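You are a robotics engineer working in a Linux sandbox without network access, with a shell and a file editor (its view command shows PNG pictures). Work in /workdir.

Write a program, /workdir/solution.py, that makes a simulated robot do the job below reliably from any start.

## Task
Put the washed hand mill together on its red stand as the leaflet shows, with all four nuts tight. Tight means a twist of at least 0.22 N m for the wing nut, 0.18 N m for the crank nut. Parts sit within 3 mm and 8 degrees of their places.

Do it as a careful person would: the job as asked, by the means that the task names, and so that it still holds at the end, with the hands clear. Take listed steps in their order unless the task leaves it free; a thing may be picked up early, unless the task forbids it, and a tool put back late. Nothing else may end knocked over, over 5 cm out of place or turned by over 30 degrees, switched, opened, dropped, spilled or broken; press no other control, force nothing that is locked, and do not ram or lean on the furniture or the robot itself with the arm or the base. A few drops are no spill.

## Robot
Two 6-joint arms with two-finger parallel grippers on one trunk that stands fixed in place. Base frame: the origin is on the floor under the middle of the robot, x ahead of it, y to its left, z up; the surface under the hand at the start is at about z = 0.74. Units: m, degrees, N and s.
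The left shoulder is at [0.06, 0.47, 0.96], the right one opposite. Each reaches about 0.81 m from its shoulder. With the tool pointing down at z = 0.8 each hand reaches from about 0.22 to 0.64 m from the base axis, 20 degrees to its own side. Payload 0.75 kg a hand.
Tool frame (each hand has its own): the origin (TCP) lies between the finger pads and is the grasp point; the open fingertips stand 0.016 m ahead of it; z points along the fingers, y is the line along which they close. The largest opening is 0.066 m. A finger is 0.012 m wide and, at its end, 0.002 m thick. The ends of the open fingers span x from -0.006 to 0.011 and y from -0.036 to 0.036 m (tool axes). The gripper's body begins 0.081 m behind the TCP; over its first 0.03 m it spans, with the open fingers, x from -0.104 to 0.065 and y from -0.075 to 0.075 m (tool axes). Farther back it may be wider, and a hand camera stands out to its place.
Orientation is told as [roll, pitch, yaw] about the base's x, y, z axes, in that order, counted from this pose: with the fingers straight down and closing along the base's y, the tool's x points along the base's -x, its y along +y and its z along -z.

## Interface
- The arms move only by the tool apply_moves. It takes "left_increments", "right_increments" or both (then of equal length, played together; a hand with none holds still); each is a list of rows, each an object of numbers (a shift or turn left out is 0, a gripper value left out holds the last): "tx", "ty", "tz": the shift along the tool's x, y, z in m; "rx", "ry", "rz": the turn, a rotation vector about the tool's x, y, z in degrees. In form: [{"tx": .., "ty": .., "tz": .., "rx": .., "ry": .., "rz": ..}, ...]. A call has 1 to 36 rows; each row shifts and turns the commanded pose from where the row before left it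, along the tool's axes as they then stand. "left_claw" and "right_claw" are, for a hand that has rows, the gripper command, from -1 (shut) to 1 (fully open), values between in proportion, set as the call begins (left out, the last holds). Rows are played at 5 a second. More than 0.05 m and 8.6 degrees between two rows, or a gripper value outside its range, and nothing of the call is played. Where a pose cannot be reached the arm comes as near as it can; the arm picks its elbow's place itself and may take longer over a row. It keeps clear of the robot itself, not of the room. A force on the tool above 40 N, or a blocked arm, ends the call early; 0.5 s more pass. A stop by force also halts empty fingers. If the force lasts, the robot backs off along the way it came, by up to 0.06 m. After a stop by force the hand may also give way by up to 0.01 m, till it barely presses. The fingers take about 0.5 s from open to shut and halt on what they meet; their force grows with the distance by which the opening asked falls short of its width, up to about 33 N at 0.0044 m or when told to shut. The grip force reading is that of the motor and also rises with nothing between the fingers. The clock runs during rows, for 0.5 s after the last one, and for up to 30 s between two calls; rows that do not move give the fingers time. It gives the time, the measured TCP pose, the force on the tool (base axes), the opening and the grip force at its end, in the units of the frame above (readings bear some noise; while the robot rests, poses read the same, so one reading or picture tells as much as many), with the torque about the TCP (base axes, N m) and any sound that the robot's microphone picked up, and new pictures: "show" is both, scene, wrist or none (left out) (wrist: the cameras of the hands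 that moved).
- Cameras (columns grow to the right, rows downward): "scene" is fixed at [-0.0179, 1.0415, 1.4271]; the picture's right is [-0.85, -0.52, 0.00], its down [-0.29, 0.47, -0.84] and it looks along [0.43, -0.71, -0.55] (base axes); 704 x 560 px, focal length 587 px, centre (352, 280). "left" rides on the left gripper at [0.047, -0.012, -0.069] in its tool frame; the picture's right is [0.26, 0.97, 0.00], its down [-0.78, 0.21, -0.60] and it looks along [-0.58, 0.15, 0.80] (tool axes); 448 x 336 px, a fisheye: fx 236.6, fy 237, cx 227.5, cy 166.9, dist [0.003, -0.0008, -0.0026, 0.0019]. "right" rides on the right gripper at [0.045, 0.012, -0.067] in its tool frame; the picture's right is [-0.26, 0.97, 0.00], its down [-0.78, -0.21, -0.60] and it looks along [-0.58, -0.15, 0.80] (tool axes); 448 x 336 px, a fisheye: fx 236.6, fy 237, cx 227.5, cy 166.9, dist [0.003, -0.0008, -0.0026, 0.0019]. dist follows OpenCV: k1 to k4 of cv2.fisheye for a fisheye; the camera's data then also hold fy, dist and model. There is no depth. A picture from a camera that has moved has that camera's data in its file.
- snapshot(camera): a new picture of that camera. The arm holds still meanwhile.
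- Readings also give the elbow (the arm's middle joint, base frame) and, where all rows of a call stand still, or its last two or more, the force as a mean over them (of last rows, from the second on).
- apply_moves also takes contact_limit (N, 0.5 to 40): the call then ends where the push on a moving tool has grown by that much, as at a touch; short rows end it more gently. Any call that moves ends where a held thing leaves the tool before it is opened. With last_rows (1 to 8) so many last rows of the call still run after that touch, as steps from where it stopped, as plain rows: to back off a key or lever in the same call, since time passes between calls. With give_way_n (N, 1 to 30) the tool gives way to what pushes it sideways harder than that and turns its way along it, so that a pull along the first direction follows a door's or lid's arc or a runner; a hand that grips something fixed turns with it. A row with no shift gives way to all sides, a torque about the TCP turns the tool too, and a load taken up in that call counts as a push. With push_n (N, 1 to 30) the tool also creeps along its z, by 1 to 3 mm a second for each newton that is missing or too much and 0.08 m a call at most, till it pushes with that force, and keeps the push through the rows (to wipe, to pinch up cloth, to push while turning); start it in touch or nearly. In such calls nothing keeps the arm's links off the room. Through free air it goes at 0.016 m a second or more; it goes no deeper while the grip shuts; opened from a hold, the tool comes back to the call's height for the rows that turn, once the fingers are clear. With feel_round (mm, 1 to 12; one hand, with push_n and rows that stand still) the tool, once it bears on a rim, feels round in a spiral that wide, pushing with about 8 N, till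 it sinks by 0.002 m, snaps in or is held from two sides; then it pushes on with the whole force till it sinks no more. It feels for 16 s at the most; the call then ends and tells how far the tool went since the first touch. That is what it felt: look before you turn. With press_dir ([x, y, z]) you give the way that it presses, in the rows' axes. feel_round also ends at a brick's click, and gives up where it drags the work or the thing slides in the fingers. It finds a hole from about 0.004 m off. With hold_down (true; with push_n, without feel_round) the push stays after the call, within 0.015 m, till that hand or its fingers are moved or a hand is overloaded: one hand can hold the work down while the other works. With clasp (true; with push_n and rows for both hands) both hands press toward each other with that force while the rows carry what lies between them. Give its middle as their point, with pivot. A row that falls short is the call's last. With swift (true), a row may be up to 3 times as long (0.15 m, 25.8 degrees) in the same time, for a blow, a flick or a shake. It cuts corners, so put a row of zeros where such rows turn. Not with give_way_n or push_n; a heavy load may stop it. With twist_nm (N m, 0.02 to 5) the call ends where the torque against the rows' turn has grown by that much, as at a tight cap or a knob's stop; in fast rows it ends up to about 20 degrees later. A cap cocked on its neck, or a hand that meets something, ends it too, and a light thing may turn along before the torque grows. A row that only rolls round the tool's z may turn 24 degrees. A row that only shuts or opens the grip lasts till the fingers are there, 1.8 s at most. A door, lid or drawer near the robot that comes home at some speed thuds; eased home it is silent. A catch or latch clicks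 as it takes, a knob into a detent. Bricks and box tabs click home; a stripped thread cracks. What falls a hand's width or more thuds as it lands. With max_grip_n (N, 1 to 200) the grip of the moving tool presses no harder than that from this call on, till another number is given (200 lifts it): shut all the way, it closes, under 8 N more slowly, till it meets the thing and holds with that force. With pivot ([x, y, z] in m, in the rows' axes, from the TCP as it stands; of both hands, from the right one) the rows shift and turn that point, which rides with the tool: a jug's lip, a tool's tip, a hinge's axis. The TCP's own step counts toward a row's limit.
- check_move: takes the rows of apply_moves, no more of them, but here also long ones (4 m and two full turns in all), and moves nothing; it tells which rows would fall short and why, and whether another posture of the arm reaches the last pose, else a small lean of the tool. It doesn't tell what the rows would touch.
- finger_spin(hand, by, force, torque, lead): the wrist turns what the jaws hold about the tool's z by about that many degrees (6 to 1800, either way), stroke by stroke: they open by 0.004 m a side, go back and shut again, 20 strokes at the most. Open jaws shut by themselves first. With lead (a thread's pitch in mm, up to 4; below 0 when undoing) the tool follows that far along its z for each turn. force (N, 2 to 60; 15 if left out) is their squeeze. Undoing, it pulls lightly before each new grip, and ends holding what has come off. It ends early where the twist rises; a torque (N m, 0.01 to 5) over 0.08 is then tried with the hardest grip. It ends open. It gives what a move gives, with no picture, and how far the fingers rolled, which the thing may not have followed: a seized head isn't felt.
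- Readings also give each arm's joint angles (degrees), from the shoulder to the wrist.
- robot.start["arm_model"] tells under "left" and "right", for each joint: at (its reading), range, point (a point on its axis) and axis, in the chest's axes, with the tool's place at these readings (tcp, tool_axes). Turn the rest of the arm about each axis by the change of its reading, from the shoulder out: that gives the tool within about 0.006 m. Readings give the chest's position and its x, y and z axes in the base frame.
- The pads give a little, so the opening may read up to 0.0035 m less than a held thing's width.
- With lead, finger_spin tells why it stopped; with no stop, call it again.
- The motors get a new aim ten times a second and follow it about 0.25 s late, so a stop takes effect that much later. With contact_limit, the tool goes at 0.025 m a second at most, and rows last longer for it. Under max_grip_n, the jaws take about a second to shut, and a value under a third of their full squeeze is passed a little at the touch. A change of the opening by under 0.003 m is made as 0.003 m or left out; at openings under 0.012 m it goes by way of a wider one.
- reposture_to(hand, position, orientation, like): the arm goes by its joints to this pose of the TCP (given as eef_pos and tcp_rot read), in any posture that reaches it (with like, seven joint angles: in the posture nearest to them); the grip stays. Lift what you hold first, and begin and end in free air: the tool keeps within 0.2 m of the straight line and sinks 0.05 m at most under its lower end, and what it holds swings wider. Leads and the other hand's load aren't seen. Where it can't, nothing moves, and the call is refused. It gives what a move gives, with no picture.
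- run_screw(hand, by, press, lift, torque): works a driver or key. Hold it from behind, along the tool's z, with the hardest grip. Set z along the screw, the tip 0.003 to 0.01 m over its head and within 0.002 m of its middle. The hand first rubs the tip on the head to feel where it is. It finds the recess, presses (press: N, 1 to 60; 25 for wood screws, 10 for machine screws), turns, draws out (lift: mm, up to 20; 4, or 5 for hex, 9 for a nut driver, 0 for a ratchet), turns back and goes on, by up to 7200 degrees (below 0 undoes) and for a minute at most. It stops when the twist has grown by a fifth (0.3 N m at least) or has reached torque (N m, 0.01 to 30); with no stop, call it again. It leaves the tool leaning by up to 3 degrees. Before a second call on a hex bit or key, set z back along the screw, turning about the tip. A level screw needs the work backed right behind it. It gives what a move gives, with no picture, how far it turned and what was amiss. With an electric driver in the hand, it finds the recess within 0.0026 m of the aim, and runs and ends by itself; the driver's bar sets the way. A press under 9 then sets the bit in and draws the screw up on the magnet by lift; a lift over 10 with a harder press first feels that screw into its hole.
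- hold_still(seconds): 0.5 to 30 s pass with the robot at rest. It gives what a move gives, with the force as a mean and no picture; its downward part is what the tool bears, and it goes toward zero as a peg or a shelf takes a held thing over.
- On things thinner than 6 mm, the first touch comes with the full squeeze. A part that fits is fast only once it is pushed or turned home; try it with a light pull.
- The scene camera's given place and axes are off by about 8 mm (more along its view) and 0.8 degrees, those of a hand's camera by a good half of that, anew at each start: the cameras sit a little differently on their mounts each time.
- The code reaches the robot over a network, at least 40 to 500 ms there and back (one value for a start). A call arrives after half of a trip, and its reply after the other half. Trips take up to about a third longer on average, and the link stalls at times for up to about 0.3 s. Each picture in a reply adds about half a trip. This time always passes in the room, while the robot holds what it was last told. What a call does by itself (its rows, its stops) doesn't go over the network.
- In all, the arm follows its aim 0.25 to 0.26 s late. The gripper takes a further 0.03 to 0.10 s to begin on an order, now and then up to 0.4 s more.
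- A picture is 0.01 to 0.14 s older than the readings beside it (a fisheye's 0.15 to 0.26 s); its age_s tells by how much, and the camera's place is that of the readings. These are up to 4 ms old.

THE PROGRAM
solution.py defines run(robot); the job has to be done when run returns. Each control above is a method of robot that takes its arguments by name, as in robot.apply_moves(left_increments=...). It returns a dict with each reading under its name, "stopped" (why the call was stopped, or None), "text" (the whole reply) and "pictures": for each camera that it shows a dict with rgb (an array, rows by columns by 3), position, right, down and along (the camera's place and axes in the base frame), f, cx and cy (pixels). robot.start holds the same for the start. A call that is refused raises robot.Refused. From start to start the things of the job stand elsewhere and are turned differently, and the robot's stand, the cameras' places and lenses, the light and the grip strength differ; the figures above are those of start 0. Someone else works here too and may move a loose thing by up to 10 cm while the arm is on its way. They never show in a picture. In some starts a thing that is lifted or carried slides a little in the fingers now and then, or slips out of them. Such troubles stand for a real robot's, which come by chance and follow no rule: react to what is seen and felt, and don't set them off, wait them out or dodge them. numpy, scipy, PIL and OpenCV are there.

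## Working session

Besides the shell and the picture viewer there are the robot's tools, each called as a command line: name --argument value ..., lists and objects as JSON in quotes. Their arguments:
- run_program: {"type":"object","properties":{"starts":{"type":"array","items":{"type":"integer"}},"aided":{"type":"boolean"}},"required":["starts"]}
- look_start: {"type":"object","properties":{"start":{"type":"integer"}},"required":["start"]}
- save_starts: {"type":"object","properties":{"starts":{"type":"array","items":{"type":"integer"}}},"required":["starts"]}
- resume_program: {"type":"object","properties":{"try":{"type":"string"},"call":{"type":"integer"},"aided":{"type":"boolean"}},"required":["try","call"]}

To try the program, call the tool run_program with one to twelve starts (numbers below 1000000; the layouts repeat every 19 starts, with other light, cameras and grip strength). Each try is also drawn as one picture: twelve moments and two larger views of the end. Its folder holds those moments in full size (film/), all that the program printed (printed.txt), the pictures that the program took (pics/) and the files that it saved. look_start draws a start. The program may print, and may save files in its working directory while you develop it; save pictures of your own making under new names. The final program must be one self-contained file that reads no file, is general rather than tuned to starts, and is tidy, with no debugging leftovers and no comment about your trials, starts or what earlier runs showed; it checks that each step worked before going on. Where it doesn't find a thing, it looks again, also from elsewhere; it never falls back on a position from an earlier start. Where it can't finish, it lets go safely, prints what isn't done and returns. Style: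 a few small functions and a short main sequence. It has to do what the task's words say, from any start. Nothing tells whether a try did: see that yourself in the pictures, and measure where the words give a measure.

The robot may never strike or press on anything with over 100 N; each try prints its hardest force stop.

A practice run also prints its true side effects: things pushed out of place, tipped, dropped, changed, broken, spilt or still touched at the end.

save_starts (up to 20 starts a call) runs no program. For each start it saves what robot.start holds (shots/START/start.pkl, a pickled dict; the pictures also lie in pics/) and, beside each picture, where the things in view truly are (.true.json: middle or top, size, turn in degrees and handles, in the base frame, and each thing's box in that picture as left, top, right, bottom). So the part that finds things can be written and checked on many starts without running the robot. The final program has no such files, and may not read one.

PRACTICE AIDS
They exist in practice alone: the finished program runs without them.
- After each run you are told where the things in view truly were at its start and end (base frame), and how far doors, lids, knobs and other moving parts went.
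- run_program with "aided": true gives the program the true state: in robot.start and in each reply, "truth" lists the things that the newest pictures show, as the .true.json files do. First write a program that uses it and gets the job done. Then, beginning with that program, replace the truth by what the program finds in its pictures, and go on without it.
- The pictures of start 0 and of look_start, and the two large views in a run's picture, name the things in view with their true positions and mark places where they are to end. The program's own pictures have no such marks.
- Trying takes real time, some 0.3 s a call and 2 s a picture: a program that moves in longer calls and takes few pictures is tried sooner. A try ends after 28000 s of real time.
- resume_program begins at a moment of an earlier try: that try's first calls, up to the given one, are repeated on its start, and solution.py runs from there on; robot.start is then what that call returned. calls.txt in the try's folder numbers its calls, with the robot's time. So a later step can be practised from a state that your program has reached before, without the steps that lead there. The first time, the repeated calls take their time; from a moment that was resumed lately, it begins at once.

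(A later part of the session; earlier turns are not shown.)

run_program --starts '[0,1,2,3,4,5,6,7,8,9]' --aided true

```text
start 0: the program ran to its end; ended at 164 s after 103 calls; force stops 0; side effects: none; picture: runs/008_start0/film.png
truly, at the start (base frame, m): flanged bush middle [0.313, -0.075, 0.754], turned -81.0 degrees; mill shaft middle [0.59, 0.077, 0.825], turned -90.0 degrees; meal sweeper middle [0.415, -0.16, 0.751], turned 9.0 degrees; round grinding plate middle [0.388, 0.375, 0.749], turned 65.0 degrees; feed auger middle [0.398, 0.078, 0.76], turned -66.0 degrees; guard ring middle [0.409, 0.538, 0.76], turned 42.0 degrees; three-eared grinding plate middle [0.588, 0.525, 0.749], turned 0.0 degrees; brass spacer middle [0.509, 0.406, 0.753], turned -47.0 degrees; rubber buffer middle [0.574, -0.127, 0.744], turned -158.0 degrees; brass spacer middle [0.393, -0.083, 0.753], turned -90.0 degrees; rubber buffer middle [0.53, -0.007, 0.744], turned -175.0 degrees; brass spacer middle [0.38, -0.243, 0.753], turned -43.0 degrees; rubber buffer middle [0.374, 0.008, 0.744], turned 26.0 degrees; mill hopper middle [0.645, 0.721, 0.775], turned -168.0 degrees; mill crank middle [0.681, -0.118, 0.77], turned -20.0 degrees; wing nut middle [0.525, 0.084, 0.749], turned -155.0 degrees
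truly, at the end (base frame, m): mill shaft middle [0.59, 0.077, 0.825], turned -90.0 degrees; meal sweeper middle [0.415, -0.16, 0.751], turned 9.0 degrees; round grinding plate middle [0.388, 0.375, 0.749], turned 65.0 degrees; feed auger middle [0.398, 0.078, 0.76], turned -66.0 degrees; guard ring middle [0.409, 0.538, 0.76], turned 42.0 degrees; three-eared grinding plate middle [0.588, 0.525, 0.749], turned 0.0 degrees; brass spacer middle [0.509, 0.406, 0.753], turned -47.0 degrees; rubber buffer middle [0.574, -0.127, 0.744], turned -158.0 degrees; brass spacer middle [0.393, -0.083, 0.753], turned -90.0 degrees; rubber buffer middle [0.53, -0.007, 0.744], turned -175.0 degrees; brass spacer middle [0.38, -0.243, 0.753], turned -43.0 degrees; rubber buffer middle [0.374, 0.008, 0.744], turned 26.0 degrees; mill hopper middle [0.645, 0.721, 0.775], turned -168.0 degrees; mill crank middle [0.681, -0.118, 0.77], turned -20.0 degrees; wing nut middle [0.525, 0.084, 0.749], turned -155.0 degrees; wing nut middle [0.592, 0.372, 0.749], turned -110.0 degrees

start 1: the program ran to its end; ended at 201 s after 103 calls; force stops 0; side effects: none; picture: runs/008_start1/film.png
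truly, at the start (base frame, m): flanged bush middle [0.317, -0.114, 0.754], turned -69.0 degrees; mill shaft middle [0.54, 0.077, 0.825], turned -90.0 degrees; meal sweeper middle [0.637, 0.029, 0.751], turned 164.0 degrees; round grinding plate middle [0.308, 0.472, 0.749], turned -88.0 degrees; feed auger middle [0.492, -0.072, 0.76], turned -117.0 degrees; guard ring middle [0.324, 0.622, 0.76], turned 90.0 degrees; three-eared grinding plate middle [0.508, 0.518, 0.749], turned -50.0 degrees; brass spacer middle [0.296, 0.387, 0.753], turned 159.0 degrees; rubber buffer middle [0.283, 0.069, 0.744], turned 55.0 degrees; brass spacer middle [0.307, 0.205, 0.753], turned 47.0 degrees; rubber buffer middle [0.327, -0.212, 0.744], turned 140.0 degrees; brass spacer middle [0.399, 0.027, 0.753], turned 112.0 degrees; rubber buffer middle [0.4, 0.081, 0.744], turned -104.0 degrees; mill hopper middle [0.522, 0.746, 0.775], turned -103.0 degrees; mill crank middle [0.493, -0.241, 0.77], turned -13.0 degrees; wing nut middle [0.461, 0.112, 0.749], turned 53.0 degrees
truly, at the end (base frame, m): flanged bush middle [0.317, -0.114, 0.754], turned -69.0 degrees; mill shaft middle [0.54, 0.077, 0.825], turned -90.0 degrees; meal sweeper middle [0.637, 0.029, 0.751], turned 164.0 degrees; round grinding plate middle [0.308, 0.472, 0.749], turned -88.0 degrees; feed auger middle [0.492, -0.072, 0.76], turned -117.0 degrees; guard ring middle [0.324, 0.622, 0.76], turned 90.0 degrees; three-eared grinding plate middle [0.508, 0.518, 0.749], turned -50.0 degrees; brass spacer middle [0.296, 0.387, 0.753], turned 159.0 degrees; rubber buffer middle [0.283, 0.069, 0.744], turned 55.0 degrees; brass spacer middle [0.307, 0.205, 0.753], turned 47.0 degrees; brass spacer middle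 [0.399, 0.027, 0.753], turned 112.0 degrees; rubber buffer middle [0.4, 0.081, 0.744], turned -104.0 degrees; mill hopper middle [0.522, 0.746, 0.775], turned -103.0 degrees; mill crank middle [0.493, -0.241, 0.77], turned -13.0 degrees; wing nut middle [0.461, 0.112, 0.749], turned 53.0 degrees; wing nut middle [0.568, 0.301, 0.749], turned 74.0 degrees

start 2: the program ran to its end; ended at 172 s after 103 calls; force stops 0; side effects: none; picture: runs/008_start2/film.png
truly, at the start (base frame, m): flanged bush middle [0.346, -0.089, 0.754], turned 55.0 degrees; mill shaft middle [0.54, 0.077, 0.825], turned -90.0 degrees; meal sweeper middle [0.595, -0.077, 0.751], turned 152.0 degrees; round grinding plate middle [0.336, 0.473, 0.749], turned -139.0 degrees; feed auger middle [0.282, -0.047, 0.76], turned -80.0 degrees; guard ring middle [0.359, 0.63, 0.76], turned -6.0 degrees; three-eared grinding plate middle [0.578, 0.496, 0.749], turned 171.0 degrees; brass spacer middle [0.29, 0.011, 0.753], turned -120.0 degrees; rubber buffer middle [0.625, 0.222, 0.744], turned -128.0 degrees; brass spacer middle [0.285, 0.319, 0.753], turned -120.0 degrees; rubber buffer middle [0.358, -0.197, 0.744], turned -157.0 degrees; brass spacer middle [0.462, 0.055, 0.753], turned -4.0 degrees; rubber buffer middle [0.369, -0.001, 0.744], turned 95.0 degrees; mill hopper middle [0.582, 0.748, 0.775], turned -79.0 degrees; mill crank middle [0.489, -0.246, 0.77], turned 150.0 degrees; wing nut middle [0.48, 0.116, 0.749], turned -32.0 degrees
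truly, at the end (base frame, m): flanged bush middle [0.346, -0.089, 0.754], turned 55.0 degrees; mill shaft middle [0.54, 0.077, 0.825], turned -90.0 degrees; meal sweeper middle [0.595, -0.077, 0.751], turned 152.0 degrees; round grinding plate middle [0.336, 0.473, 0.749], turned -139.0 degrees; feed auger middle [0.282, -0.047, 0.76], turned -80.0 degrees; guard ring middle [0.359, 0.63, 0.76], turned -6.0 degrees; three-eared grinding plate middle [0.578, 0.496, 0.749], turned 171.0 degrees; brass spacer middle [0.29, 0.011, 0.753], turned -120.0 degrees; brass spacer middle [0.285, 0.319, 0.753], turned -120.0 degrees; rubber buffer middle [0.358, -0.197, 0.744], turned -157.0 degrees; brass spacer middle [0.462, 0.055, 0.753], turned -4.0 degrees; rubber buffer middle [0.369, -0.001, 0.744], turned 95.0 degrees; mill hopper middle [0.582, 0.748, 0.775], turned -79.0 degrees; mill crank middle [0.489, -0.246, 0.77], turned 150.0 degrees; wing nut middle [0.48, 0.116, 0.749], turned -32.0 degrees; wing nut middle [0.597, 0.307, 0.749], turned 172.0 degrees

start 3: the program ran to its end; ended at 166 s after 103 calls; force stops 0; side effects: none; picture: runs/008_start3/film.png
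truly, at the start (base frame, m): flanged bush middle [0.286, -0.011, 0.754], turned 163.0 degrees; mill shaft middle [0.54, 0.177, 0.825], turned -90.0 degrees; meal sweeper middle [0.597, 0.252, 0.751], turned -175.0 degrees; round grinding plate middle [0.348, 0.624, 0.749], turned 66.0 degrees; feed auger middle [0.6, 0.376, 0.76], turned 155.0 degrees; guard ring middle [0.386, 0.816, 0.76], turned 146.0 degrees; three-eared grinding plate middle [0.539, 0.627, 0.749], turned -16.0 degrees; brass spacer middle [0.288, 0.164, 0.753], turned 20.0 degrees; rubber buffer middle [0.49, 0.028, 0.744], turned -73.0 degrees; brass spacer middle [0.354, -0.029, 0.753], turned 120.0 degrees; rubber buffer middle [0.306, 0.03, 0.744], turned -72.0 degrees; brass spacer middle [0.471, 0.21, 0.753], turned -161.0 degrees; rubber buffer middle [0.609, -0.071, 0.744], turned -106.0 degrees; mill hopper middle [0.549, 0.823, 0.775], turned -178.0 degrees; mill crank middle [0.511, -0.1, 0.77], turned -163.0 degrees; wing nut middle [0.291, 0.429, 0.749], turned 115.0 degrees
truly, at the end (base frame, m): flanged bush middle [0.286, -0.011, 0.754], turned 163.0 degrees; mill shaft middle [0.54, 0.177, 0.825], turned -90.0 degrees; meal sweeper middle [0.597, 0.252, 0.751], turned -175.0 degrees; round grinding plate middle [0.348, 0.624, 0.749], turned 66.0 degrees; feed auger middle [0.6, 0.376, 0.76], turned 155.0 degrees; guard ring middle [0.386, 0.816, 0.76], turned 146.0 degrees; three-eared grinding plate middle [0.539, 0.627, 0.749], turned -16.0 degrees; brass spacer middle [0.288, 0.164, 0.753], turned 20.0 degrees; rubber buffer middle [0.49, 0.028, 0.744], turned -73.0 degrees; brass spacer middle [0.354, -0.029, 0.753], turned 120.0 degrees; rubber buffer middle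 [0.306, 0.03, 0.744], turned -72.0 degrees; brass spacer middle [0.471, 0.21, 0.753], turned -161.0 degrees; rubber buffer middle [0.609, -0.071, 0.744], turned -106.0 degrees; mill hopper middle [0.549, 0.823, 0.775], turned -178.0 degrees; mill crank middle [0.511, -0.1, 0.77], turned -163.0 degrees; wing nut middle [0.291, 0.429, 0.749], turned 115.0 degrees

start 4: the program ran to its end; ended at 188 s after 103 calls; force stops 0; side effects: none; picture: runs/008_start4/film.png
truly, at the start (base frame, m): flanged bush middle [0.604, -0.242, 0.754], turned -138.0 degrees; mill shaft middle [0.54, -0.023, 0.825], turned -90.0 degrees; meal sweeper middle [0.407, -0.009, 0.751], turned -147.0 degrees; round grinding plate middle [0.624, 0.203, 0.749], turned 4.0 degrees; feed auger middle [0.344, -0.184, 0.76], turned -74.0 degrees; guard ring middle [0.328, 0.573, 0.76], turned 76.0 degrees; three-eared grinding plate middle [0.488, 0.358, 0.749], turned -1.0 degrees; brass spacer middle [0.323, -0.118, 0.753], turned -90.0 degrees; rubber buffer middle [0.418, -0.262, 0.744], turned 12.0 degrees; brass spacer middle [0.304, -0.318, 0.753], turned -21.0 degrees; rubber buffer middle [0.621, -0.278, 0.744], turned 23.0 degrees; brass spacer middle [0.324, 0.137, 0.753], turned 97.0 degrees; rubber buffer middle [0.621, -0.079, 0.744], turned -96.0 degrees; mill hopper middle [0.619, 0.541, 0.775], turned 121.0 degrees; mill crank middle [0.486, -0.157, 0.77], turned 147.0 degrees; wing nut middle [0.459, 0.473, 0.749], turned 143.0 degrees
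truly, at the end (base frame, m): flanged bush middle [0.604, -0.242, 0.754], turned -138.0 degrees; mill shaft middle [0.54, -0.023, 0.825], turned -90.0 degrees; meal sweeper middle [0.407, -0.009, 0.751], turned -147.0 degrees; round grinding plate middle [0.624, 0.203, 0.749], turned 4.0 degrees; feed auger middle [0.344, -0.184, 0.76], turned -74.0 degrees; guard ring middle [0.328, 0.573, 0.76], turned 76.0 degrees; three-eared grinding plate middle [0.488, 0.358, 0.749], turned -1.0 degrees; rubber buffer middle [0.418, -0.262, 0.744], turned 12.0 degrees; brass spacer middle [0.304, -0.318, 0.753], turned -21.0 degrees; rubber buffer middle [0.621, -0.278, 0.744], turned 23.0 degrees; brass spacer middle [0.324, 0.137, 0.753], turned 97.0 degrees; rubber buffer middle [0.621, -0.079, 0.744], turned -96.0 degrees; mill hopper middle [0.619, 0.541, 0.775], turned 121.0 degrees; mill crank middle [0.486, -0.157, 0.77], turned 147.0 degrees; wing nut middle [0.459, 0.473, 0.749], turned 143.0 degrees; wing nut middle [0.519, 0.251, 0.749], turned 176.0 degrees

start 5: the program ran to its end; ended at 184 s after 103 calls; force stops 0; side effects: none; picture: runs/008_start5/film.png
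truly, at the start (base frame, m): flanged bush middle [0.53, 0.203, 0.762], turned -114.0 degrees; mill shaft middle [0.54, -0.023, 0.825], turned -90.0 degrees; meal sweeper middle [0.43, 0.015, 0.751], turned -144.0 degrees; round grinding plate middle [0.395, 0.412, 0.749], turned 89.0 degrees; feed auger middle [0.72, -0.252, 0.76], turned -70.0 degrees; guard ring middle [0.365, 0.554, 0.76], turned 17.0 degrees; three-eared grinding plate middle [0.59, 0.368, 0.749], turned -127.0 degrees; brass spacer middle [0.55, -0.223, 0.753], turned 42.0 degrees; rubber buffer middle [0.304, 0.016, 0.744], turned -43.0 degrees; brass spacer middle [0.334, -0.036, 0.753], turned -61.0 degrees; rubber buffer middle [0.433, -0.12, 0.744], turned 34.0 degrees; brass spacer middle [0.475, -0.158, 0.753], turned -112.0 degrees; rubber buffer middle [0.365, -0.159, 0.744], turned 70.0 degrees; mill hopper middle [0.587, 0.611, 0.775], turned 28.0 degrees; mill crank middle [0.464, -0.279, 0.77], turned 87.0 degrees; wing nut middle [0.296, 0.186, 0.749], turned -169.0 degrees
truly, at the end (base frame, m): flanged bush middle [0.53, 0.203, 0.762], turned -114.0 degrees; mill shaft middle [0.54, -0.023, 0.825], turned -90.0 degrees; meal sweeper middle [0.43, 0.015, 0.751], turned -144.0 degrees; round grinding plate middle [0.395, 0.412, 0.749], turned 89.0 degrees; feed auger middle [0.72, -0.252, 0.76], turned -70.0 degrees; guard ring middle [0.365, 0.554, 0.76], turned 17.0 degrees; three-eared grinding plate middle [0.59, 0.368, 0.749], turned -127.0 degrees; brass spacer middle [0.55, -0.223, 0.753], turned 42.0 degrees; rubber buffer middle [0.304, 0.016, 0.744], turned -43.0 degrees; brass spacer middle [0.334, -0.036, 0.753], turned -61.0 degrees; rubber buffer middle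 [0.433, -0.12, 0.744], turned 34.0 degrees; brass spacer middle [0.475, -0.158, 0.753], turned -112.0 degrees; rubber buffer middle [0.365, -0.159, 0.744], turned 70.0 degrees; mill hopper middle [0.587, 0.611, 0.775], turned 28.0 degrees; mill crank middle [0.464, -0.279, 0.77], turned 87.0 degrees; wing nut middle [0.296, 0.186, 0.749], turned -169.0 degrees

start 6: the program ran to its end; ended at 166 s after 103 calls; force stops 0; side effects: none; picture: runs/008_start6/film.png
truly, at the start (base frame, m): flanged bush middle [0.416, -0.079, 0.754], turned -40.0 degrees; mill shaft middle [0.59, 0.027, 0.825], turned -90.0 degrees; meal sweeper middle [0.448, 0.039, 0.751], turned 16.0 degrees; round grinding plate middle [0.378, 0.374, 0.749], turned -133.0 degrees; feed auger middle [0.308, 0.209, 0.76], turned -29.0 degrees; guard ring middle [0.391, 0.564, 0.76], turned 106.0 degrees; three-eared grinding plate middle [0.56, 0.445, 0.749], turned -90.0 degrees; brass spacer middle [0.639, 0.054, 0.753], turned 27.0 degrees; rubber buffer middle [0.353, -0.121, 0.744], turned -120.0 degrees; brass spacer middle [0.674, 0.108, 0.753], turned 27.0 degrees; rubber buffer middle [0.437, -0.141, 0.744], turned 29.0 degrees; brass spacer middle [0.531, -0.008, 0.753], turned 55.0 degrees; rubber buffer middle [0.622, -0.103, 0.744], turned 3.0 degrees; mill hopper middle [0.596, 0.612, 0.775], turned 165.0 degrees; mill crank middle [0.552, -0.187, 0.77], turned 156.0 degrees; wing nut middle [0.596, 0.123, 0.749], turned 127.0 degrees
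truly, at the end (base frame, m): flanged bush middle [0.416, -0.079, 0.754], turned -40.0 degrees; mill shaft middle [0.59, 0.027, 0.825], turned -90.0 degrees; meal sweeper middle [0.448, 0.039, 0.751], turned 16.0 degrees; round grinding plate middle [0.378, 0.374, 0.749], turned -133.0 degrees; feed auger middle [0.308, 0.209, 0.76], turned -29.0 degrees; guard ring middle [0.391, 0.564, 0.76], turned 106.0 degrees; three-eared grinding plate middle [0.56, 0.445, 0.749], turned -90.0 degrees; brass spacer middle [0.639, 0.054, 0.753], turned 27.0 degrees; rubber buffer middle [0.353, -0.121, 0.744], turned -120.0 degrees; brass spacer middle [0.674, 0.108, 0.753], turned 27.0 degrees; rubber buffer middle [0.437, -0.141, 0.744], turned 29.0 degrees; brass spacer middle [0.531, -0.008, 0.753], turned 55.0 degrees; rubber buffer middle [0.622, -0.103, 0.744], turned 3.0 degrees; mill hopper middle [0.596, 0.612, 0.775], turned 165.0 degrees; mill crank middle [0.552, -0.187, 0.77], turned 156.0 degrees; wing nut middle [0.596, 0.123, 0.749], turned 127.0 degrees

start 7: the program ran to its end; ended at 191 s after 103 calls; force stops 0; side effects: none; picture: runs/008_start7/film.png
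truly, at the start (base frame, m): flanged bush middle [0.412, -0.122, 0.763], turned 177.0 degrees; mill shaft middle [0.54, 0.177, 0.825], turned -90.0 degrees; meal sweeper middle [0.462, 0.006, 0.751], turned 147.0 degrees; round grinding plate middle [0.336, 0.522, 0.749], turned 72.0 degrees; feed auger middle [0.666, 0.271, 0.76], turned -177.0 degrees; guard ring middle [0.359, 0.815, 0.76], turned 163.0 degrees; three-eared grinding plate middle [0.591, 0.557, 0.749], turned 63.0 degrees; brass spacer middle [0.364, 0.231, 0.753], turned 14.0 degrees; rubber buffer middle [0.309, -0.019, 0.744], turned -73.0 degrees; brass spacer middle [0.337, 0.274, 0.753], turned 74.0 degrees; rubber buffer middle [0.284, -0.095, 0.744], turned -84.0 degrees; brass spacer middle [0.494, 0.176, 0.753], turned -168.0 degrees; rubber buffer middle [0.408, -0.123, 0.744], turned -60.0 degrees; mill hopper middle [0.575, 0.781, 0.775], turned -144.0 degrees; mill crank middle [0.608, -0.029, 0.77], turned -61.0 degrees; wing nut middle [0.326, 0.711, 0.749], turned 1.0 degrees
truly, at the end (base frame, m): flanged bush middle [0.412, -0.122, 0.763], turned 177.0 degrees; mill shaft middle [0.54, 0.177, 0.825], turned -90.0 degrees; meal sweeper middle [0.462, 0.006, 0.751], turned 147.0 degrees; round grinding plate middle [0.336, 0.522, 0.749], turned 72.0 degrees; feed auger middle [0.666, 0.271, 0.76], turned -177.0 degrees; guard ring middle [0.359, 0.815, 0.76], turned 163.0 degrees; three-eared grinding plate middle [0.591, 0.557, 0.749], turned 63.0 degrees; brass spacer middle [0.364, 0.231, 0.753], turned 14.0 degrees; rubber buffer middle [0.309, -0.019, 0.744], turned -73.0 degrees; brass spacer middle [0.337, 0.274, 0.753], turned 74.0 degrees; brass spacer middle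 [0.494, 0.176, 0.753], turned -168.0 degrees; rubber buffer middle [0.408, -0.123, 0.744], turned -60.0 degrees; mill hopper middle [0.575, 0.781, 0.775], turned -144.0 degrees; mill crank middle [0.608, -0.029, 0.77], turned -61.0 degrees; wing nut middle [0.326, 0.711, 0.749], turned 1.0 degrees; wing nut middle [0.676, 0.335, 0.749], turned 81.0 degrees

start 8: the program ran to its end; ended at 180 s after 103 calls; force stops 0; side effects: none; picture: runs/008_start8/film.png
truly, at the start (base frame, m): flanged bush middle [0.614, -0.217, 0.754], turned 89.0 degrees; mill shaft middle [0.54, -0.023, 0.825], turned -90.0 degrees; meal sweeper middle [0.625, 0.122, 0.751], turned -127.0 degrees; round grinding plate middle [0.354, 0.386, 0.749], turned 68.0 degrees; feed auger middle [0.399, -0.074, 0.76], turned -96.0 degrees; guard ring middle [0.417, 0.622, 0.76], turned 171.0 degrees; three-eared grinding plate middle [0.562, 0.371, 0.749], turned -74.0 degrees; brass spacer middle [0.297, 0.187, 0.753], turned -42.0 degrees; rubber buffer middle [0.326, -0.136, 0.744], turned 147.0 degrees; brass spacer middle [0.289, -0.036, 0.753], turned -71.0 degrees; rubber buffer middle [0.505, -0.295, 0.744], turned 137.0 degrees; brass spacer middle [0.292, 0.005, 0.753], turned -86.0 degrees; rubber buffer middle [0.274, 0.073, 0.744], turned -39.0 degrees; mill hopper middle [0.588, 0.57, 0.775], turned 16.0 degrees; mill crank middle [0.642, -0.034, 0.77], turned 114.0 degrees; wing nut middle [0.277, 0.125, 0.749], turned 176.0 degrees
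truly, at the end (base frame, m): flanged bush middle [0.614, -0.217, 0.754], turned 89.0 degrees; mill shaft middle [0.54, -0.023, 0.825], turned -90.0 degrees; meal sweeper middle [0.625, 0.122, 0.751], turned -127.0 degrees; round grinding plate middle [0.354, 0.386, 0.749], turned 68.0 degrees; feed auger middle [0.399, -0.074, 0.76], turned -96.0 degrees; guard ring middle [0.417, 0.622, 0.76], turned 171.0 degrees; three-eared grinding plate middle [0.562, 0.371, 0.749], turned -74.0 degrees; brass spacer middle [0.297, 0.187, 0.753], turned -42.0 degrees; rubber buffer middle [0.326, -0.136, 0.744], turned 147.0 degrees; rubber buffer middle [0.505, -0.295, 0.744], turned 137.0 degrees; rubber buffer middle [0.274, 0.073, 0.744], turned -39.0 degrees; mill hopper middle [0.588, 0.57, 0.775], turned 16.0 degrees; mill crank middle [0.642, -0.034, 0.77], turned 114.0 degrees; wing nut middle [0.277, 0.125, 0.749], turned 176.0 degrees; wing nut middle [0.559, 0.22, 0.749], turned 124.0 degrees; wing nut middle [0.385, 0.059, 0.749], turned -162.0 degrees

start 9: the program ran to its end; ended at 170 s after 103 calls; force stops 0; side effects: none; picture: runs/008_start9/film.png
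truly, at the start (base frame, m): flanged bush middle [0.329, -0.406, 0.754], turned -171.0 degrees; meal sweeper middle [0.587, -0.078, 0.751], turned -122.0 degrees; round grinding plate middle [0.304, 0.036, 0.749], turned 61.0 degrees; feed auger middle [0.402, -0.299, 0.76], turned 30.0 degrees; guard ring middle [0.37, 0.436, 0.76], turned -156.0 degrees; three-eared grinding plate middle [0.562, 0.219, 0.749], turned -160.0 degrees; brass spacer middle [0.478, -0.28, 0.753], turned 28.0 degrees; rubber buffer middle [0.389, -0.225, 0.744], turned 89.0 degrees; brass spacer middle [0.379, -0.378, 0.753], turned 37.0 degrees; rubber buffer middle [0.272, -0.405, 0.744], turned 158.0 degrees; brass spacer middle [0.349, -0.55, 0.753], turned 11.0 degrees; rubber buffer middle [0.636, -0.232, 0.744], turned 158.0 degrees; mill hopper middle [0.551, 0.447, 0.775], turned -127.0 degrees; mill crank middle [0.477, -0.415, 0.77], turned 154.0 degrees; wing nut middle [0.412, 0.07, 0.749], turned 74.0 degrees; wing nut middle [0.319, 0.277, 0.749], turned -74.0 degrees
truly, at the end (base frame, m): flanged bush middle [0.329, -0.406, 0.754], turned -171.0 degrees; mill shaft middle [0.54, -0.223, 0.825], turned -90.0 degrees; meal sweeper middle [0.587, -0.078, 0.751], turned -122.0 degrees; round grinding plate middle [0.304, 0.036, 0.749], turned 61.0 degrees; feed auger middle [0.402, -0.299, 0.76], turned 30.0 degrees; guard ring middle [0.37, 0.436, 0.76], turned -156.0 degrees; three-eared grinding plate middle [0.562, 0.219, 0.749], turned -160.0 degrees; brass spacer middle [0.478, -0.28, 0.753], turned 28.0 degrees; rubber buffer middle [0.389, -0.225, 0.744], turned 89.0 degrees; brass spacer middle [0.379, -0.378, 0.753], turned 37.0 degrees; rubber buffer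 middle [0.272, -0.405, 0.744], turned 158.0 degrees; brass spacer middle [0.349, -0.55, 0.753], turned 11.0 degrees; rubber buffer middle [0.636, -0.232, 0.744], turned 158.0 degrees; mill hopper middle [0.551, 0.447, 0.775], turned -127.0 degrees; mill crank middle [0.477, -0.415, 0.77], turned 154.0 degrees; wing nut middle [0.412, 0.07, 0.749], turned 74.0 degrees
```

run_program --starts '[10,11,12,13,14,15,16,17,18]' --aided true

```text
start 10: the program ran to its end; ended at 164 s after 103 calls; force stops 0; side effects: none; picture: runs/009_start10/film.png
truly, at the start (base frame, m): flanged bush middle [0.322, -0.166, 0.754], turned -43.0 degrees; mill shaft middle [0.54, 0.077, 0.825], turned -90.0 degrees; meal sweeper middle [0.583, 0.184, 0.751], turned -172.0 degrees; round grinding plate middle [0.344, 0.395, 0.749], turned 156.0 degrees; feed auger middle [0.547, -0.178, 0.76], turned -26.0 degrees; guard ring middle [0.335, 0.603, 0.76], turned 169.0 degrees; three-eared grinding plate middle [0.552, 0.467, 0.749], turned -150.0 degrees; brass spacer middle [0.327, -0.228, 0.753], turned 64.0 degrees; rubber buffer middle [0.368, -0.057, 0.744], turned -44.0 degrees; brass spacer middle [0.494, -0.217, 0.753], turned -169.0 degrees; rubber buffer middle [0.437, -0.104, 0.744], turned -107.0 degrees; brass spacer middle [0.292, 0.161, 0.753], turned -17.0 degrees; rubber buffer middle [0.492, -0.108, 0.744], turned -5.0 degrees; mill hopper middle [0.592, 0.712, 0.775], turned -77.0 degrees; mill crank middle [0.567, -0.02, 0.772], turned 15.0 degrees; wing nut middle [0.364, 0.048, 0.749], turned 77.0 degrees
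truly, at the end (base frame, m): flanged bush middle [0.322, -0.166, 0.754], turned -43.0 degrees; mill shaft middle [0.54, 0.077, 0.825], turned -90.0 degrees; round grinding plate middle [0.344, 0.395, 0.749], turned 156.0 degrees; feed auger middle [0.547, -0.178, 0.76], turned -26.0 degrees; guard ring middle [0.335, 0.603, 0.76], turned 169.0 degrees; three-eared grinding plate middle [0.552, 0.467, 0.749], turned -150.0 degrees; brass spacer middle [0.327, -0.228, 0.753], turned 64.0 degrees; rubber buffer middle [0.368, -0.057, 0.744], turned -44.0 degrees; brass spacer middle [0.494, -0.217, 0.753], turned -169.0 degrees; rubber buffer middle [0.437, -0.104, 0.744], turned -107.0 degrees; brass spacer middle [0.292, 0.161, 0.753], turned -17.0 degrees; rubber buffer middle [0.492, -0.108, 0.744], turned -5.0 degrees; mill hopper middle [0.592, 0.712, 0.775], turned -77.0 degrees; mill crank middle [0.567, -0.02, 0.772], turned 15.0 degrees; wing nut middle [0.364, 0.048, 0.749], turned 77.0 degrees; wing nut middle [0.452, 0.109, 0.749], turned -134.0 degrees

start 11: the program ran to its end; ended at 175 s after 103 calls; force stops 0; side effects: none; picture: runs/009_start11/film.png
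truly, at the start (base frame, m): flanged bush middle [0.602, -0.092, 0.754], turned 106.0 degrees; mill shaft middle [0.54, 0.077, 0.825], turned -90.0 degrees; meal sweeper middle [0.289, 0.254, 0.751], turned 7.0 degrees; round grinding plate middle [0.43, 0.416, 0.749], turned -81.0 degrees; feed auger middle [0.294, -0.062, 0.76], turned 151.0 degrees; guard ring middle [0.365, 0.603, 0.76], turned -74.0 degrees; three-eared grinding plate middle [0.585, 0.562, 0.749], turned 0.0 degrees; brass spacer middle [0.287, 0.08, 0.753], turned -127.0 degrees; rubber buffer middle [0.58, 0.148, 0.744], turned -32.0 degrees; brass spacer middle [0.648, 0.115, 0.753], turned 69.0 degrees; rubber buffer middle [0.331, 0.023, 0.744], turned 10.0 degrees; brass spacer middle [0.329, 0.155, 0.753], turned -13.0 degrees; rubber buffer middle [0.359, -0.062, 0.744], turned 150.0 degrees; mill hopper middle [0.52, 0.727, 0.775], turned 171.0 degrees; mill crank middle [0.494, -0.104, 0.77], turned 21.0 degrees; wing nut middle [0.277, 0.152, 0.749], turned -58.0 degrees
truly, at the end (base frame, m): flanged bush middle [0.602, -0.092, 0.754], turned 106.0 degrees; mill shaft middle [0.54, 0.077, 0.825], turned -90.0 degrees; meal sweeper middle [0.289, 0.254, 0.751], turned 7.0 degrees; round grinding plate middle [0.43, 0.416, 0.749], turned -81.0 degrees; feed auger middle [0.294, -0.062, 0.76], turned 151.0 degrees; guard ring middle [0.365, 0.603, 0.76], turned -74.0 degrees; three-eared grinding plate middle [0.585, 0.562, 0.749], turned 0.0 degrees; brass spacer middle [0.287, 0.08, 0.753], turned -127.0 degrees; rubber buffer middle [0.58, 0.148, 0.744], turned -32.0 degrees; brass spacer middle [0.648, 0.115, 0.753], turned 69.0 degrees; rubber buffer middle [0.331,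 0.023, 0.744], turned 10.0 degrees; brass spacer middle [0.329, 0.155, 0.753], turned -13.0 degrees; rubber buffer middle [0.359, -0.062, 0.744], turned 150.0 degrees; mill hopper middle [0.52, 0.727, 0.775], turned 171.0 degrees; mill crank middle [0.494, -0.104, 0.77], turned 21.0 degrees; wing nut middle [0.277, 0.152, 0.749], turned -58.0 degrees

start 12: the program ran to its end; ended at 197 s after 103 calls; force stops 0; side effects: none; picture: runs/009_start12/film.png
truly, at the start (base frame, m): flanged bush middle [0.632, 0.278, 0.754], turned -53.0 degrees; meal sweeper middle [0.501, -0.218, 0.751], turned 46.0 degrees; round grinding plate middle [0.405, 0.417, 0.749], turned -22.0 degrees; feed auger middle [0.576, 0.185, 0.76], turned 5.0 degrees; guard ring middle [0.33, 0.604, 0.76], turned 176.0 degrees; three-eared grinding plate middle [0.558, 0.531, 0.749], turned 90.0 degrees; brass spacer middle [0.417, -0.029, 0.753], turned -24.0 degrees; rubber buffer middle [0.348, 0.141, 0.744], turned 2.0 degrees; brass spacer middle [0.311, 0.304, 0.753], turned 104.0 degrees; rubber buffer middle [0.388, -0.261, 0.744], turned -133.0 degrees; brass spacer middle [0.268, -0.066, 0.753], turned -127.0 degrees; rubber buffer middle [0.316, -0.232, 0.744], turned -4.0 degrees; mill hopper middle [0.508, 0.779, 0.775], turned -142.0 degrees; mill crank middle [0.53, -0.107, 0.77], turned -9.0 degrees; wing nut middle [0.345, 0.08, 0.749], turned 50.0 degrees; wing nut middle [0.409, 0.147, 0.749], turned -139.0 degrees
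truly, at the end (base frame, m): flanged bush middle [0.632, 0.278, 0.754], turned -53.0 degrees; mill shaft middle [0.54, 0.077, 0.825], turned -90.0 degrees; meal sweeper middle [0.501, -0.218, 0.751], turned 46.0 degrees; round grinding plate middle [0.405, 0.417, 0.749], turned -22.0 degrees; feed auger middle [0.576, 0.185, 0.76], turned 5.0 degrees; guard ring middle [0.33, 0.604, 0.76], turned 176.0 degrees; three-eared grinding plate middle [0.558, 0.531, 0.749], turned 90.0 degrees; brass spacer middle [0.417, -0.029, 0.753], turned -24.0 degrees; rubber buffer middle [0.348, 0.141, 0.744], turned 2.0 degrees; brass spacer middle [0.311, 0.304, 0.753], turned 104.0 degrees; rubber buffer middle [0.388, -0.261, 0.744], turned -133.0 degrees; brass spacer middle [0.268, -0.066, 0.753], turned -127.0 degrees; rubber buffer middle [0.316, -0.232, 0.744], turned -4.0 degrees; mill hopper middle [0.508, 0.779, 0.775], turned -142.0 degrees; mill crank middle [0.53, -0.107, 0.77], turned -9.0 degrees; wing nut middle [0.345, 0.08, 0.749], turned 50.0 degrees

start 13: the program ran to its end; ended at 172 s after 103 calls; force stops 0; side effects: none; picture: runs/009_start13/film.png
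truly, at the start (base frame, m): flanged bush middle [0.317, -0.246, 0.754], turned 2.0 degrees; mill shaft middle [0.54, -0.023, 0.825], turned -90.0 degrees; meal sweeper middle [0.402, -0.082, 0.751], turned 171.0 degrees; round grinding plate middle [0.352, 0.392, 0.749], turned -76.0 degrees; feed auger middle [0.607, -0.082, 0.76], turned 41.0 degrees; guard ring middle [0.464, 0.606, 0.76], turned 86.0 degrees; three-eared grinding plate middle [0.547, 0.367, 0.749], turned 142.0 degrees; brass spacer middle [0.274, -0.075, 0.753], turned -65.0 degrees; rubber buffer middle [0.421, -0.27, 0.744], turned -117.0 degrees; brass spacer middle [0.387, -0.323, 0.753], turned 120.0 degrees; rubber buffer middle [0.59, -0.154, 0.744], turned -91.0 degrees; brass spacer middle [0.27, 0.091, 0.753], turned -42.0 degrees; rubber buffer middle [0.476, -0.303, 0.744], turned -4.0 degrees; mill hopper middle [0.644, 0.594, 0.775], turned 112.0 degrees; mill crank middle [0.611, 0.024, 0.77], turned -83.0 degrees; wing nut middle [0.334, 0.104, 0.749], turned 70.0 degrees
truly, at the end (base frame, m): flanged bush middle [0.317, -0.246, 0.754], turned 2.0 degrees; mill shaft middle [0.54, -0.023, 0.825], turned -90.0 degrees; meal sweeper middle [0.402, -0.082, 0.751], turned 171.0 degrees; round grinding plate middle [0.352, 0.392, 0.749], turned -76.0 degrees; feed auger middle [0.607, -0.082, 0.76], turned 41.0 degrees; guard ring middle [0.464, 0.606, 0.76], turned 86.0 degrees; three-eared grinding plate middle [0.547, 0.367, 0.749], turned 142.0 degrees; brass spacer middle [0.274, -0.075, 0.753], turned -65.0 degrees; rubber buffer middle [0.421, -0.27, 0.744], turned -117.0 degrees; brass spacer middle [0.387, -0.323, 0.753], turned 120.0 degrees; rubber buffer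 middle [0.59, -0.154, 0.744], turned -91.0 degrees; brass spacer middle [0.27, 0.091, 0.753], turned -42.0 degrees; rubber buffer middle [0.476, -0.303, 0.744], turned -4.0 degrees; mill hopper middle [0.644, 0.594, 0.775], turned 112.0 degrees; mill crank middle [0.611, 0.024, 0.77], turned -83.0 degrees; wing nut middle [0.334, 0.104, 0.749], turned 70.0 degrees

start 14: the program ran to its end; ended at 202 s after 103 calls; force stops 0; side effects: none; picture: runs/009_start14/film.png
truly, at the start (base frame, m): flanged bush middle [0.612, -0.146, 0.754], turned -160.0 degrees; mill shaft middle [0.54, -0.023, 0.825], turned -90.0 degrees; meal sweeper middle [0.626, 0.095, 0.751], turned 10.0 degrees; round grinding plate middle [0.335, 0.346, 0.749], turned -51.0 degrees; feed auger middle [0.283, -0.092, 0.76], turned 27.0 degrees; guard ring middle [0.357, 0.538, 0.76], turned 169.0 degrees; three-eared grinding plate middle [0.586, 0.345, 0.749], turned 107.0 degrees; brass spacer middle [0.618, -0.016, 0.753], turned -177.0 degrees; rubber buffer middle [0.402, -0.069, 0.744], turned -71.0 degrees; brass spacer middle [0.352, -0.146, 0.753], turned -149.0 degrees; rubber buffer middle [0.275, 0.033, 0.744], turned -1.0 degrees; brass spacer middle [0.345, -0.032, 0.753], turned -55.0 degrees; rubber buffer middle [0.61, -0.213, 0.744], turned -136.0 degrees; mill hopper middle [0.56, 0.662, 0.775], turned -132.0 degrees; mill crank middle [0.471, -0.006, 0.77], turned 65.0 degrees; wing nut middle [0.275, 0.122, 0.749], turned -6.0 degrees
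truly, at the end (base frame, m): flanged bush middle [0.612, -0.146, 0.754], turned -160.0 degrees; mill shaft middle [0.54, -0.023, 0.825], turned -90.0 degrees; meal sweeper middle [0.626, 0.095, 0.751], turned 10.0 degrees; round grinding plate middle [0.335, 0.346, 0.749], turned -51.0 degrees; feed auger middle [0.283, -0.092, 0.76], turned 27.0 degrees; guard ring middle [0.357, 0.538, 0.76], turned 169.0 degrees; three-eared grinding plate middle [0.586, 0.345, 0.749], turned 107.0 degrees; brass spacer middle [0.618, -0.016, 0.753], turned -177.0 degrees; rubber buffer middle [0.402, -0.069, 0.744], turned -71.0 degrees; brass spacer middle [0.352, -0.146, 0.753], turned -149.0 degrees; rubber buffer middle [0.275, 0.033, 0.744], turned -1.0 degrees; brass spacer middle [0.345, -0.032, 0.753], turned -55.0 degrees; rubber buffer middle [0.61, -0.213, 0.744], turned -136.0 degrees; mill hopper middle [0.56, 0.662, 0.775], turned -132.0 degrees; mill crank middle [0.471, -0.006, 0.77], turned 65.0 degrees; wing nut middle [0.275, 0.122, 0.749], turned -6.0 degrees

start 15: the program ran to its end; ended at 176 s after 103 calls; force stops 0; side effects: none; picture: runs/009_start15/film.png
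truly, at the start (base frame, m): flanged bush middle [0.353, -0.024, 0.754], turned 90.0 degrees; mill shaft middle [0.59, 0.027, 0.825], turned -90.0 degrees; meal sweeper middle [0.449, 0.042, 0.751], turned 16.0 degrees; round grinding plate middle [0.365, 0.509, 0.749], turned 113.0 degrees; feed auger middle [0.351, -0.165, 0.76], turned 172.0 degrees; guard ring middle [0.506, 0.675, 0.76], turned 174.0 degrees; three-eared grinding plate middle [0.617, 0.465, 0.749], turned -6.0 degrees; brass spacer middle [0.481, -0.123, 0.753], turned -9.0 degrees; rubber buffer middle [0.524, -0.101, 0.744], turned 122.0 degrees; brass spacer middle [0.705, 0.184, 0.753], turned 155.0 degrees; rubber buffer middle [0.492, -0.315, 0.744], turned -127.0 degrees; brass spacer middle [0.355, 0.254, 0.753], turned 31.0 degrees; rubber buffer middle [0.397, -0.035, 0.744], turned -93.0 degrees; mill hopper middle [0.698, 0.65, 0.775], turned 132.0 degrees; mill crank middle [0.708, -0.117, 0.77], turned 105.0 degrees; wing nut middle [0.479, 0.409, 0.749], turned -143.0 degrees
truly, at the end (base frame, m): flanged bush middle [0.353, -0.024, 0.754], turned 90.0 degrees; mill shaft middle [0.59, 0.027, 0.825], turned -90.0 degrees; meal sweeper middle [0.449, 0.042, 0.751], turned 16.0 degrees; round grinding plate middle [0.365, 0.509, 0.749], turned 113.0 degrees; feed auger middle [0.351, -0.165, 0.76], turned 172.0 degrees; guard ring middle [0.506, 0.675, 0.76], turned 174.0 degrees; three-eared grinding plate middle [0.617, 0.465, 0.749], turned -6.0 degrees; brass spacer middle [0.481, -0.123, 0.753], turned -9.0 degrees; rubber buffer middle [0.524, -0.101, 0.744], turned 122.0 degrees; brass spacer middle [0.705, 0.184, 0.753], turned 155.0 degrees; rubber buffer middle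 [0.492, -0.315, 0.744], turned -127.0 degrees; brass spacer middle [0.355, 0.254, 0.753], turned 31.0 degrees; rubber buffer middle [0.397, -0.035, 0.744], turned -93.0 degrees; mill hopper middle [0.698, 0.65, 0.775], turned 132.0 degrees; mill crank middle [0.708, -0.117, 0.77], turned 105.0 degrees; wing nut middle [0.479, 0.409, 0.749], turned -143.0 degrees

start 16: the program ran to its end; ended at 174 s after 103 calls; force stops 0; side effects: none; picture: runs/009_start16/film.png
truly, at the start (base frame, m): flanged bush middle [0.335, -0.313, 0.754], turned 12.0 degrees; mill shaft middle [0.54, -0.023, 0.825], turned -90.0 degrees; meal sweeper middle [0.653, -0.22, 0.751], turned -174.0 degrees; round grinding plate middle [0.294, 0.335, 0.749], turned -87.0 degrees; feed auger middle [0.366, -0.036, 0.76], turned 42.0 degrees; guard ring middle [0.368, 0.517, 0.76], turned -170.0 degrees; three-eared grinding plate middle [0.59, 0.386, 0.749], turned -26.0 degrees; brass spacer middle [0.622, 0.201, 0.753], turned -67.0 degrees; rubber buffer middle [0.612, 0.151, 0.744], turned 129.0 degrees; brass spacer middle [0.461, -0.11, 0.753], turned -138.0 degrees; rubber buffer middle [0.483, 0.037, 0.744], turned 56.0 degrees; brass spacer middle [0.451, -0.049, 0.753], turned 53.0 degrees; rubber buffer middle [0.529, -0.188, 0.744], turned 155.0 degrees; mill hopper middle [0.573, 0.63, 0.775], turned 15.0 degrees; mill crank middle [0.27, -0.16, 0.77], turned -87.0 degrees; wing nut middle [0.347, 0.117, 0.749], turned 41.0 degrees
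truly, at the end (base frame, m): flanged bush middle [0.335, -0.313, 0.754], turned 12.0 degrees; mill shaft middle [0.54, -0.023, 0.825], turned -90.0 degrees; meal sweeper middle [0.653, -0.22, 0.751], turned -174.0 degrees; round grinding plate middle [0.294, 0.335, 0.749], turned -87.0 degrees; feed auger middle [0.366, -0.036, 0.76], turned 42.0 degrees; guard ring middle [0.368, 0.517, 0.76], turned -170.0 degrees; three-eared grinding plate middle [0.59, 0.386, 0.749], turned -26.0 degrees; brass spacer middle [0.622, 0.201, 0.753], turned -67.0 degrees; rubber buffer middle [0.612, 0.151, 0.744], turned 129.0 degrees; brass spacer middle [0.461, -0.11, 0.753], turned -138.0 degrees; rubber buffer middle [0.483, 0.037, 0.744], turned 56.0 degrees; brass spacer middle [0.451, -0.049, 0.753], turned 53.0 degrees; rubber buffer middle [0.529, -0.188, 0.744], turned 155.0 degrees; mill hopper middle [0.573, 0.63, 0.775], turned 15.0 degrees; mill crank middle [0.27, -0.16, 0.77], turned -87.0 degrees; wing nut middle [0.347, 0.117, 0.749], turned 41.0 degrees

start 17: the program ran to its end; ended at 169 s after 103 calls; force stops 0; side effects: none; picture: runs/009_start17/film.png
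truly, at the start (base frame, m): flanged bush middle [0.298, -0.086, 0.754], turned -123.0 degrees; mill shaft middle [0.59, 0.027, 0.825], turned -90.0 degrees; meal sweeper middle [0.52, 0.013, 0.751], turned -92.0 degrees; round grinding plate middle [0.375, 0.405, 0.749], turned -107.0 degrees; feed auger middle [0.656, 0.169, 0.76], turned -48.0 degrees; guard ring middle [0.402, 0.614, 0.76], turned -125.0 degrees; three-eared grinding plate middle [0.601, 0.425, 0.749], turned -171.0 degrees; brass spacer middle [0.327, 0.122, 0.753], turned -60.0 degrees; rubber buffer middle [0.348, -0.184, 0.744], turned -54.0 degrees; brass spacer middle [0.411, 0.31, 0.753], turned 6.0 degrees; rubber buffer middle [0.385, -0.096, 0.744], turned 135.0 degrees; brass spacer middle [0.371, 0.144, 0.753], turned -179.0 degrees; rubber buffer middle [0.381, -0.028, 0.744], turned -133.0 degrees; mill hopper middle [0.608, 0.622, 0.775], turned -177.0 degrees; mill crank middle [0.701, -0.178, 0.77], turned 0.0 degrees; wing nut middle [0.637, 0.258, 0.749], turned -36.0 degrees
truly, at the end (base frame, m): mill shaft middle [0.59, 0.027, 0.825], turned -90.0 degrees; meal sweeper middle [0.52, 0.013, 0.751], turned -92.0 degrees; round grinding plate middle [0.375, 0.405, 0.749], turned -107.0 degrees; feed auger middle [0.656, 0.169, 0.76], turned -48.0 degrees; guard ring middle [0.402, 0.614, 0.76], turned -125.0 degrees; three-eared grinding plate middle [0.601, 0.425, 0.749], turned -171.0 degrees; brass spacer middle [0.327, 0.122, 0.753], turned -60.0 degrees; brass spacer middle [0.411, 0.31, 0.753], turned 6.0 degrees; brass spacer middle [0.371, 0.144, 0.753], turned -179.0 degrees; rubber buffer middle [0.381, -0.028, 0.744], turned -133.0 degrees; mill hopper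 middle [0.608, 0.622, 0.775], turned -177.0 degrees; mill crank middle [0.701, -0.178, 0.77], turned 0.0 degrees; wing nut middle [0.637, 0.258, 0.749], turned -36.0 degrees; wing nut middle [0.351, 0.271, 0.749], turned 138.0 degrees; wing nut middle [0.642, 0.096, 0.749], turned -14.0 degrees; crank nut middle [0.419, 0.053, 0.749], turned 150.0 degrees

start 18: the program ran to its end; ended at 171 s after 103 calls; force stops 0; side effects: none; picture: runs/009_start18/film.png
truly, at the start (base frame, m): flanged bush middle [0.558, 0.168, 0.754], turned -118.0 degrees; mill shaft middle [0.54, 0.077, 0.825], turned -90.0 degrees; meal sweeper middle [0.416, 0.08, 0.751], turned 79.0 degrees; round grinding plate middle [0.295, 0.283, 0.749], turned -39.0 degrees; feed auger middle [0.461, -0.235, 0.76], turned 90.0 degrees; guard ring middle [0.397, 0.702, 0.76], turned 26.0 degrees; three-eared grinding plate middle [0.455, 0.471, 0.749], turned 19.0 degrees; brass spacer middle [0.352, -0.107, 0.753], turned -138.0 degrees; rubber buffer middle [0.636, 0.203, 0.744], turned -86.0 degrees; brass spacer middle [0.27, -0.081, 0.753], turned -117.0 degrees; rubber buffer middle [0.585, -0.182, 0.744], turned 100.0 degrees; brass spacer middle [0.366, -0.212, 0.753], turned 72.0 degrees; rubber buffer middle [0.452, -0.285, 0.744], turned -165.0 degrees; mill hopper middle [0.574, 0.755, 0.775], turned 169.0 degrees; mill crank middle [0.483, -0.114, 0.77], turned 61.0 degrees; wing nut middle [0.302, 0.475, 0.749], turned -42.0 degrees
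truly, at the end (base frame, m): flanged bush middle [0.558, 0.168, 0.754], turned -118.0 degrees; mill shaft middle [0.54, 0.077, 0.825], turned -90.0 degrees; meal sweeper middle [0.416, 0.08, 0.751], turned 79.0 degrees; round grinding plate middle [0.295, 0.283, 0.749], turned -39.0 degrees; feed auger middle [0.461, -0.235, 0.76], turned 90.0 degrees; guard ring middle [0.397, 0.702, 0.76], turned 26.0 degrees; three-eared grinding plate middle [0.455, 0.471, 0.749], turned 19.0 degrees; brass spacer middle [0.352, -0.107, 0.753], turned -138.0 degrees; rubber buffer middle [0.636, 0.203, 0.744], turned -86.0 degrees; brass spacer middle [0.27, -0.081, 0.753], turned -117.0 degrees; rubber buffer middle [0.585, -0.182, 0.744], turned 100.0 degrees; brass spacer middle [0.366, -0.212, 0.753], turned 72.0 degrees; rubber buffer middle [0.452, -0.285, 0.744], turned -165.0 degrees; mill hopper middle [0.574, 0.755, 0.775], turned 169.0 degrees; mill crank middle [0.483, -0.114, 0.77], turned 61.0 degrees; wing nut middle [0.302, 0.475, 0.749], turned -42.0 degrees
```

```bash
cd /workdir; cat runs/008_start0/fine.txt runs/008_start4/fine.txt; du -sh runs/008_start0; df -h . | tail -1
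```

```text
0 [-1.2  0.5 -1. ] [-0.1 -0.3  0.2] [-0.2 -0.  -0.7] [-0.2 -0.3 -1.4] [0.3 0.7 0.1]
0 [-2.1  0.8 -0.9] [-0.7  1.3  0.2] [0.6 0.4 2.1] [-0.4  1.1 -0.8] [-0.2  0.5 -0.1]
0 [ 0.6 -0.7  2.9] [1.2 0.2 0.7] [-0.  -0.4 -0.1] [-0.1 -0.3 -0.3] [-0.2  1.2 -1.2]
0 [-1.1 -0.3 -1. ] [-0.1  1.  -0.1] [ 0.3 -1.3  1.2] [ 0.2  0.1 -0.4] [0.3 0.4 1.8]
[[-0.06 -1.71 -0.11  0.   -0.06 -0.22]
 [ 0.13 -0.33  0.64  0.16  0.34 -0.04]]
1 [ 1.4 -0.7  0.1] [ 1.4 -1.1  0.3] [-1.   0.4 -4.9] [-2.1  1.  -1.5] [-0.  -0.1  1. ]
1 [ 0.1  0.9 -1.8] [ 0.3  0.2 -0.4] [ 0.1 -0.7  0.3] [ 0.4 -0.9  0.1] [-0.8  1.2 -4.3]
1 [-0.3 -0.3  0.1] [-0.3 -0.2  0.5] [-1.  -1.   0.4] [-1.2 -0.7 -0.7] [ 0.3  1.  -0.5]
1 [0.5 0.5 0. ] [-0.1  0.6  0.1] [-0.1  0.6  0.1] [ 0.7 -0.1  1.9] [ 1.7 -1.3  0.7]
[[-0.03 -2.13  0.12 -0.12 -0.34 -0.07]
 [ 0.12 -0.65  1.06  0.14  0.07  0.06]]
2 [-0.5 -1.1 -6.3] [-0.9 -0.4  0.2] [ 0.8 -0.2  0.8] [-0.3 -0.  -5.1] [ 0.2 -0.2 -1.3]
2 [0.  0.5 1.5] [-0.2  0.3  1.7] [0.5 0.3 0.8] [ 0.2 -0.1 -1.4] [-0.6  0.4  0.7]
2 [0.9 0.6 2.1] [ 0.  -0.8  0.7] [ 0.2 -0.3  2. ] [ 0.5 -0.2  1.2] [-0.5  0.6 -3.9]
2 [ 0.5 -0.8 -1.1] [ 0.9  0.  -0.8] [ 0.2 -0.1 -1.6] [-0.4  0.3  2. ] [-0.3  0.1 -0.4]
[[-0.04 -3.61  2.7  -0.16 -1.39 -0.24]
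 [ 0.27 -1.75  3.22 -0.   -1.01  0.05]]
0 [ 0.2 -2.  -0.8] [ 0.7 -0.6 -2. ] [ 0.1  0.5 -1.4] [ 1.  -1.3  1.8] [ 0.3 -1.  -0.7]
0 [ 0.1 -1.2 -2.4] [ 0.4 -0.2 -0.7] [ 0.4 -0.2  0.5] [ 0.2 -0.1  0. ] [-0.9 -1.5  0.9]
0 [ 0.3 -0.9  2.1] [ 0.6 -0.7  2.2] [-0.   0.4 -0.4] [ 0.1  0.5 -0.5] [-0.1  0.3 -0.2]
0 [-0.6  1.9 -2.7] [-0.4  0.4 -1.7] [-0.   0.3 -0.2] [ 1.8 -0.8  2.8] [-1.7 -0.5 -0.5]
[[-0.2  -1.51 -0.69  0.45  0.28 -0.24]
 [-0.02  0.03  0.11  0.69  1.05 -0.12]]
1 [ 1.1 -0.4 -0.9] [-0.1  0.2  0.6] [ 0.7 -0.5  0.4] [-0.5  0.3  0.4] [-0.2  0.5 -0.9]
1 [-0.9  1.  -1.1] [0.  0.7 0.9] [-1.1  0.   3.3] [-0.5 -0.4  1.2] [-0.4 -0.4 -0.4]
1 [ 0.7 -0.3  0.8] [0.2 0.1 1.2] [-0.2  0.5 -1.9] [ 0.1  0.4 -0.4] [-0.3  0.4  3. ]
1 [-1.4 -0.7 -1. ] [-1.1 -0.9 -1.2] [1.2 0.5 0.6] [ 0.4 -0.6  1.3] [-0.3 -0.1 -0.5]
[[-0.06 -1.88 -0.17  0.31 -0.19 -0.02]
 [ 0.1  -0.34  0.69  0.57  0.43  0.31]]
2 [ 1.8  1.8 -4.3] [ 1.1  1.  -0. ] [ 0.4 -0.7  0.4] [-0.1 -0.5  0.5] [ 0.8  1.5 -1.7]
2 [ 0.4 -0.3 -2.3] [-0.9 -0.4  3.3] [ 0.4 -0.8 -1.2] [-0.1 -0.3 -4. ] [-2.3  3.  -2.4]
2 [ 0.3  1.  -1.6] [-0.1  1.   4.5] [-1.6  1.1 -3.1] [-0.3 -0.1 -3.8] [ 0.3 -0.4  0.1]
2 [ 0.6 -1.2 -1.2] [ 0.6 -0.2  1.8] [-0.9  0.3 -0.5] [-0.2  0.1 -0.6] [ 0.3 -0.3 -0.3]
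[[-0.25 -2.41  0.02  0.42  0.05  0.03]
 [-0.04 -0.47  0.88  0.64  0.23  0.24]]
32M	runs/008_start0
/dev/vda        252G  2.5G   79G   4% /
```

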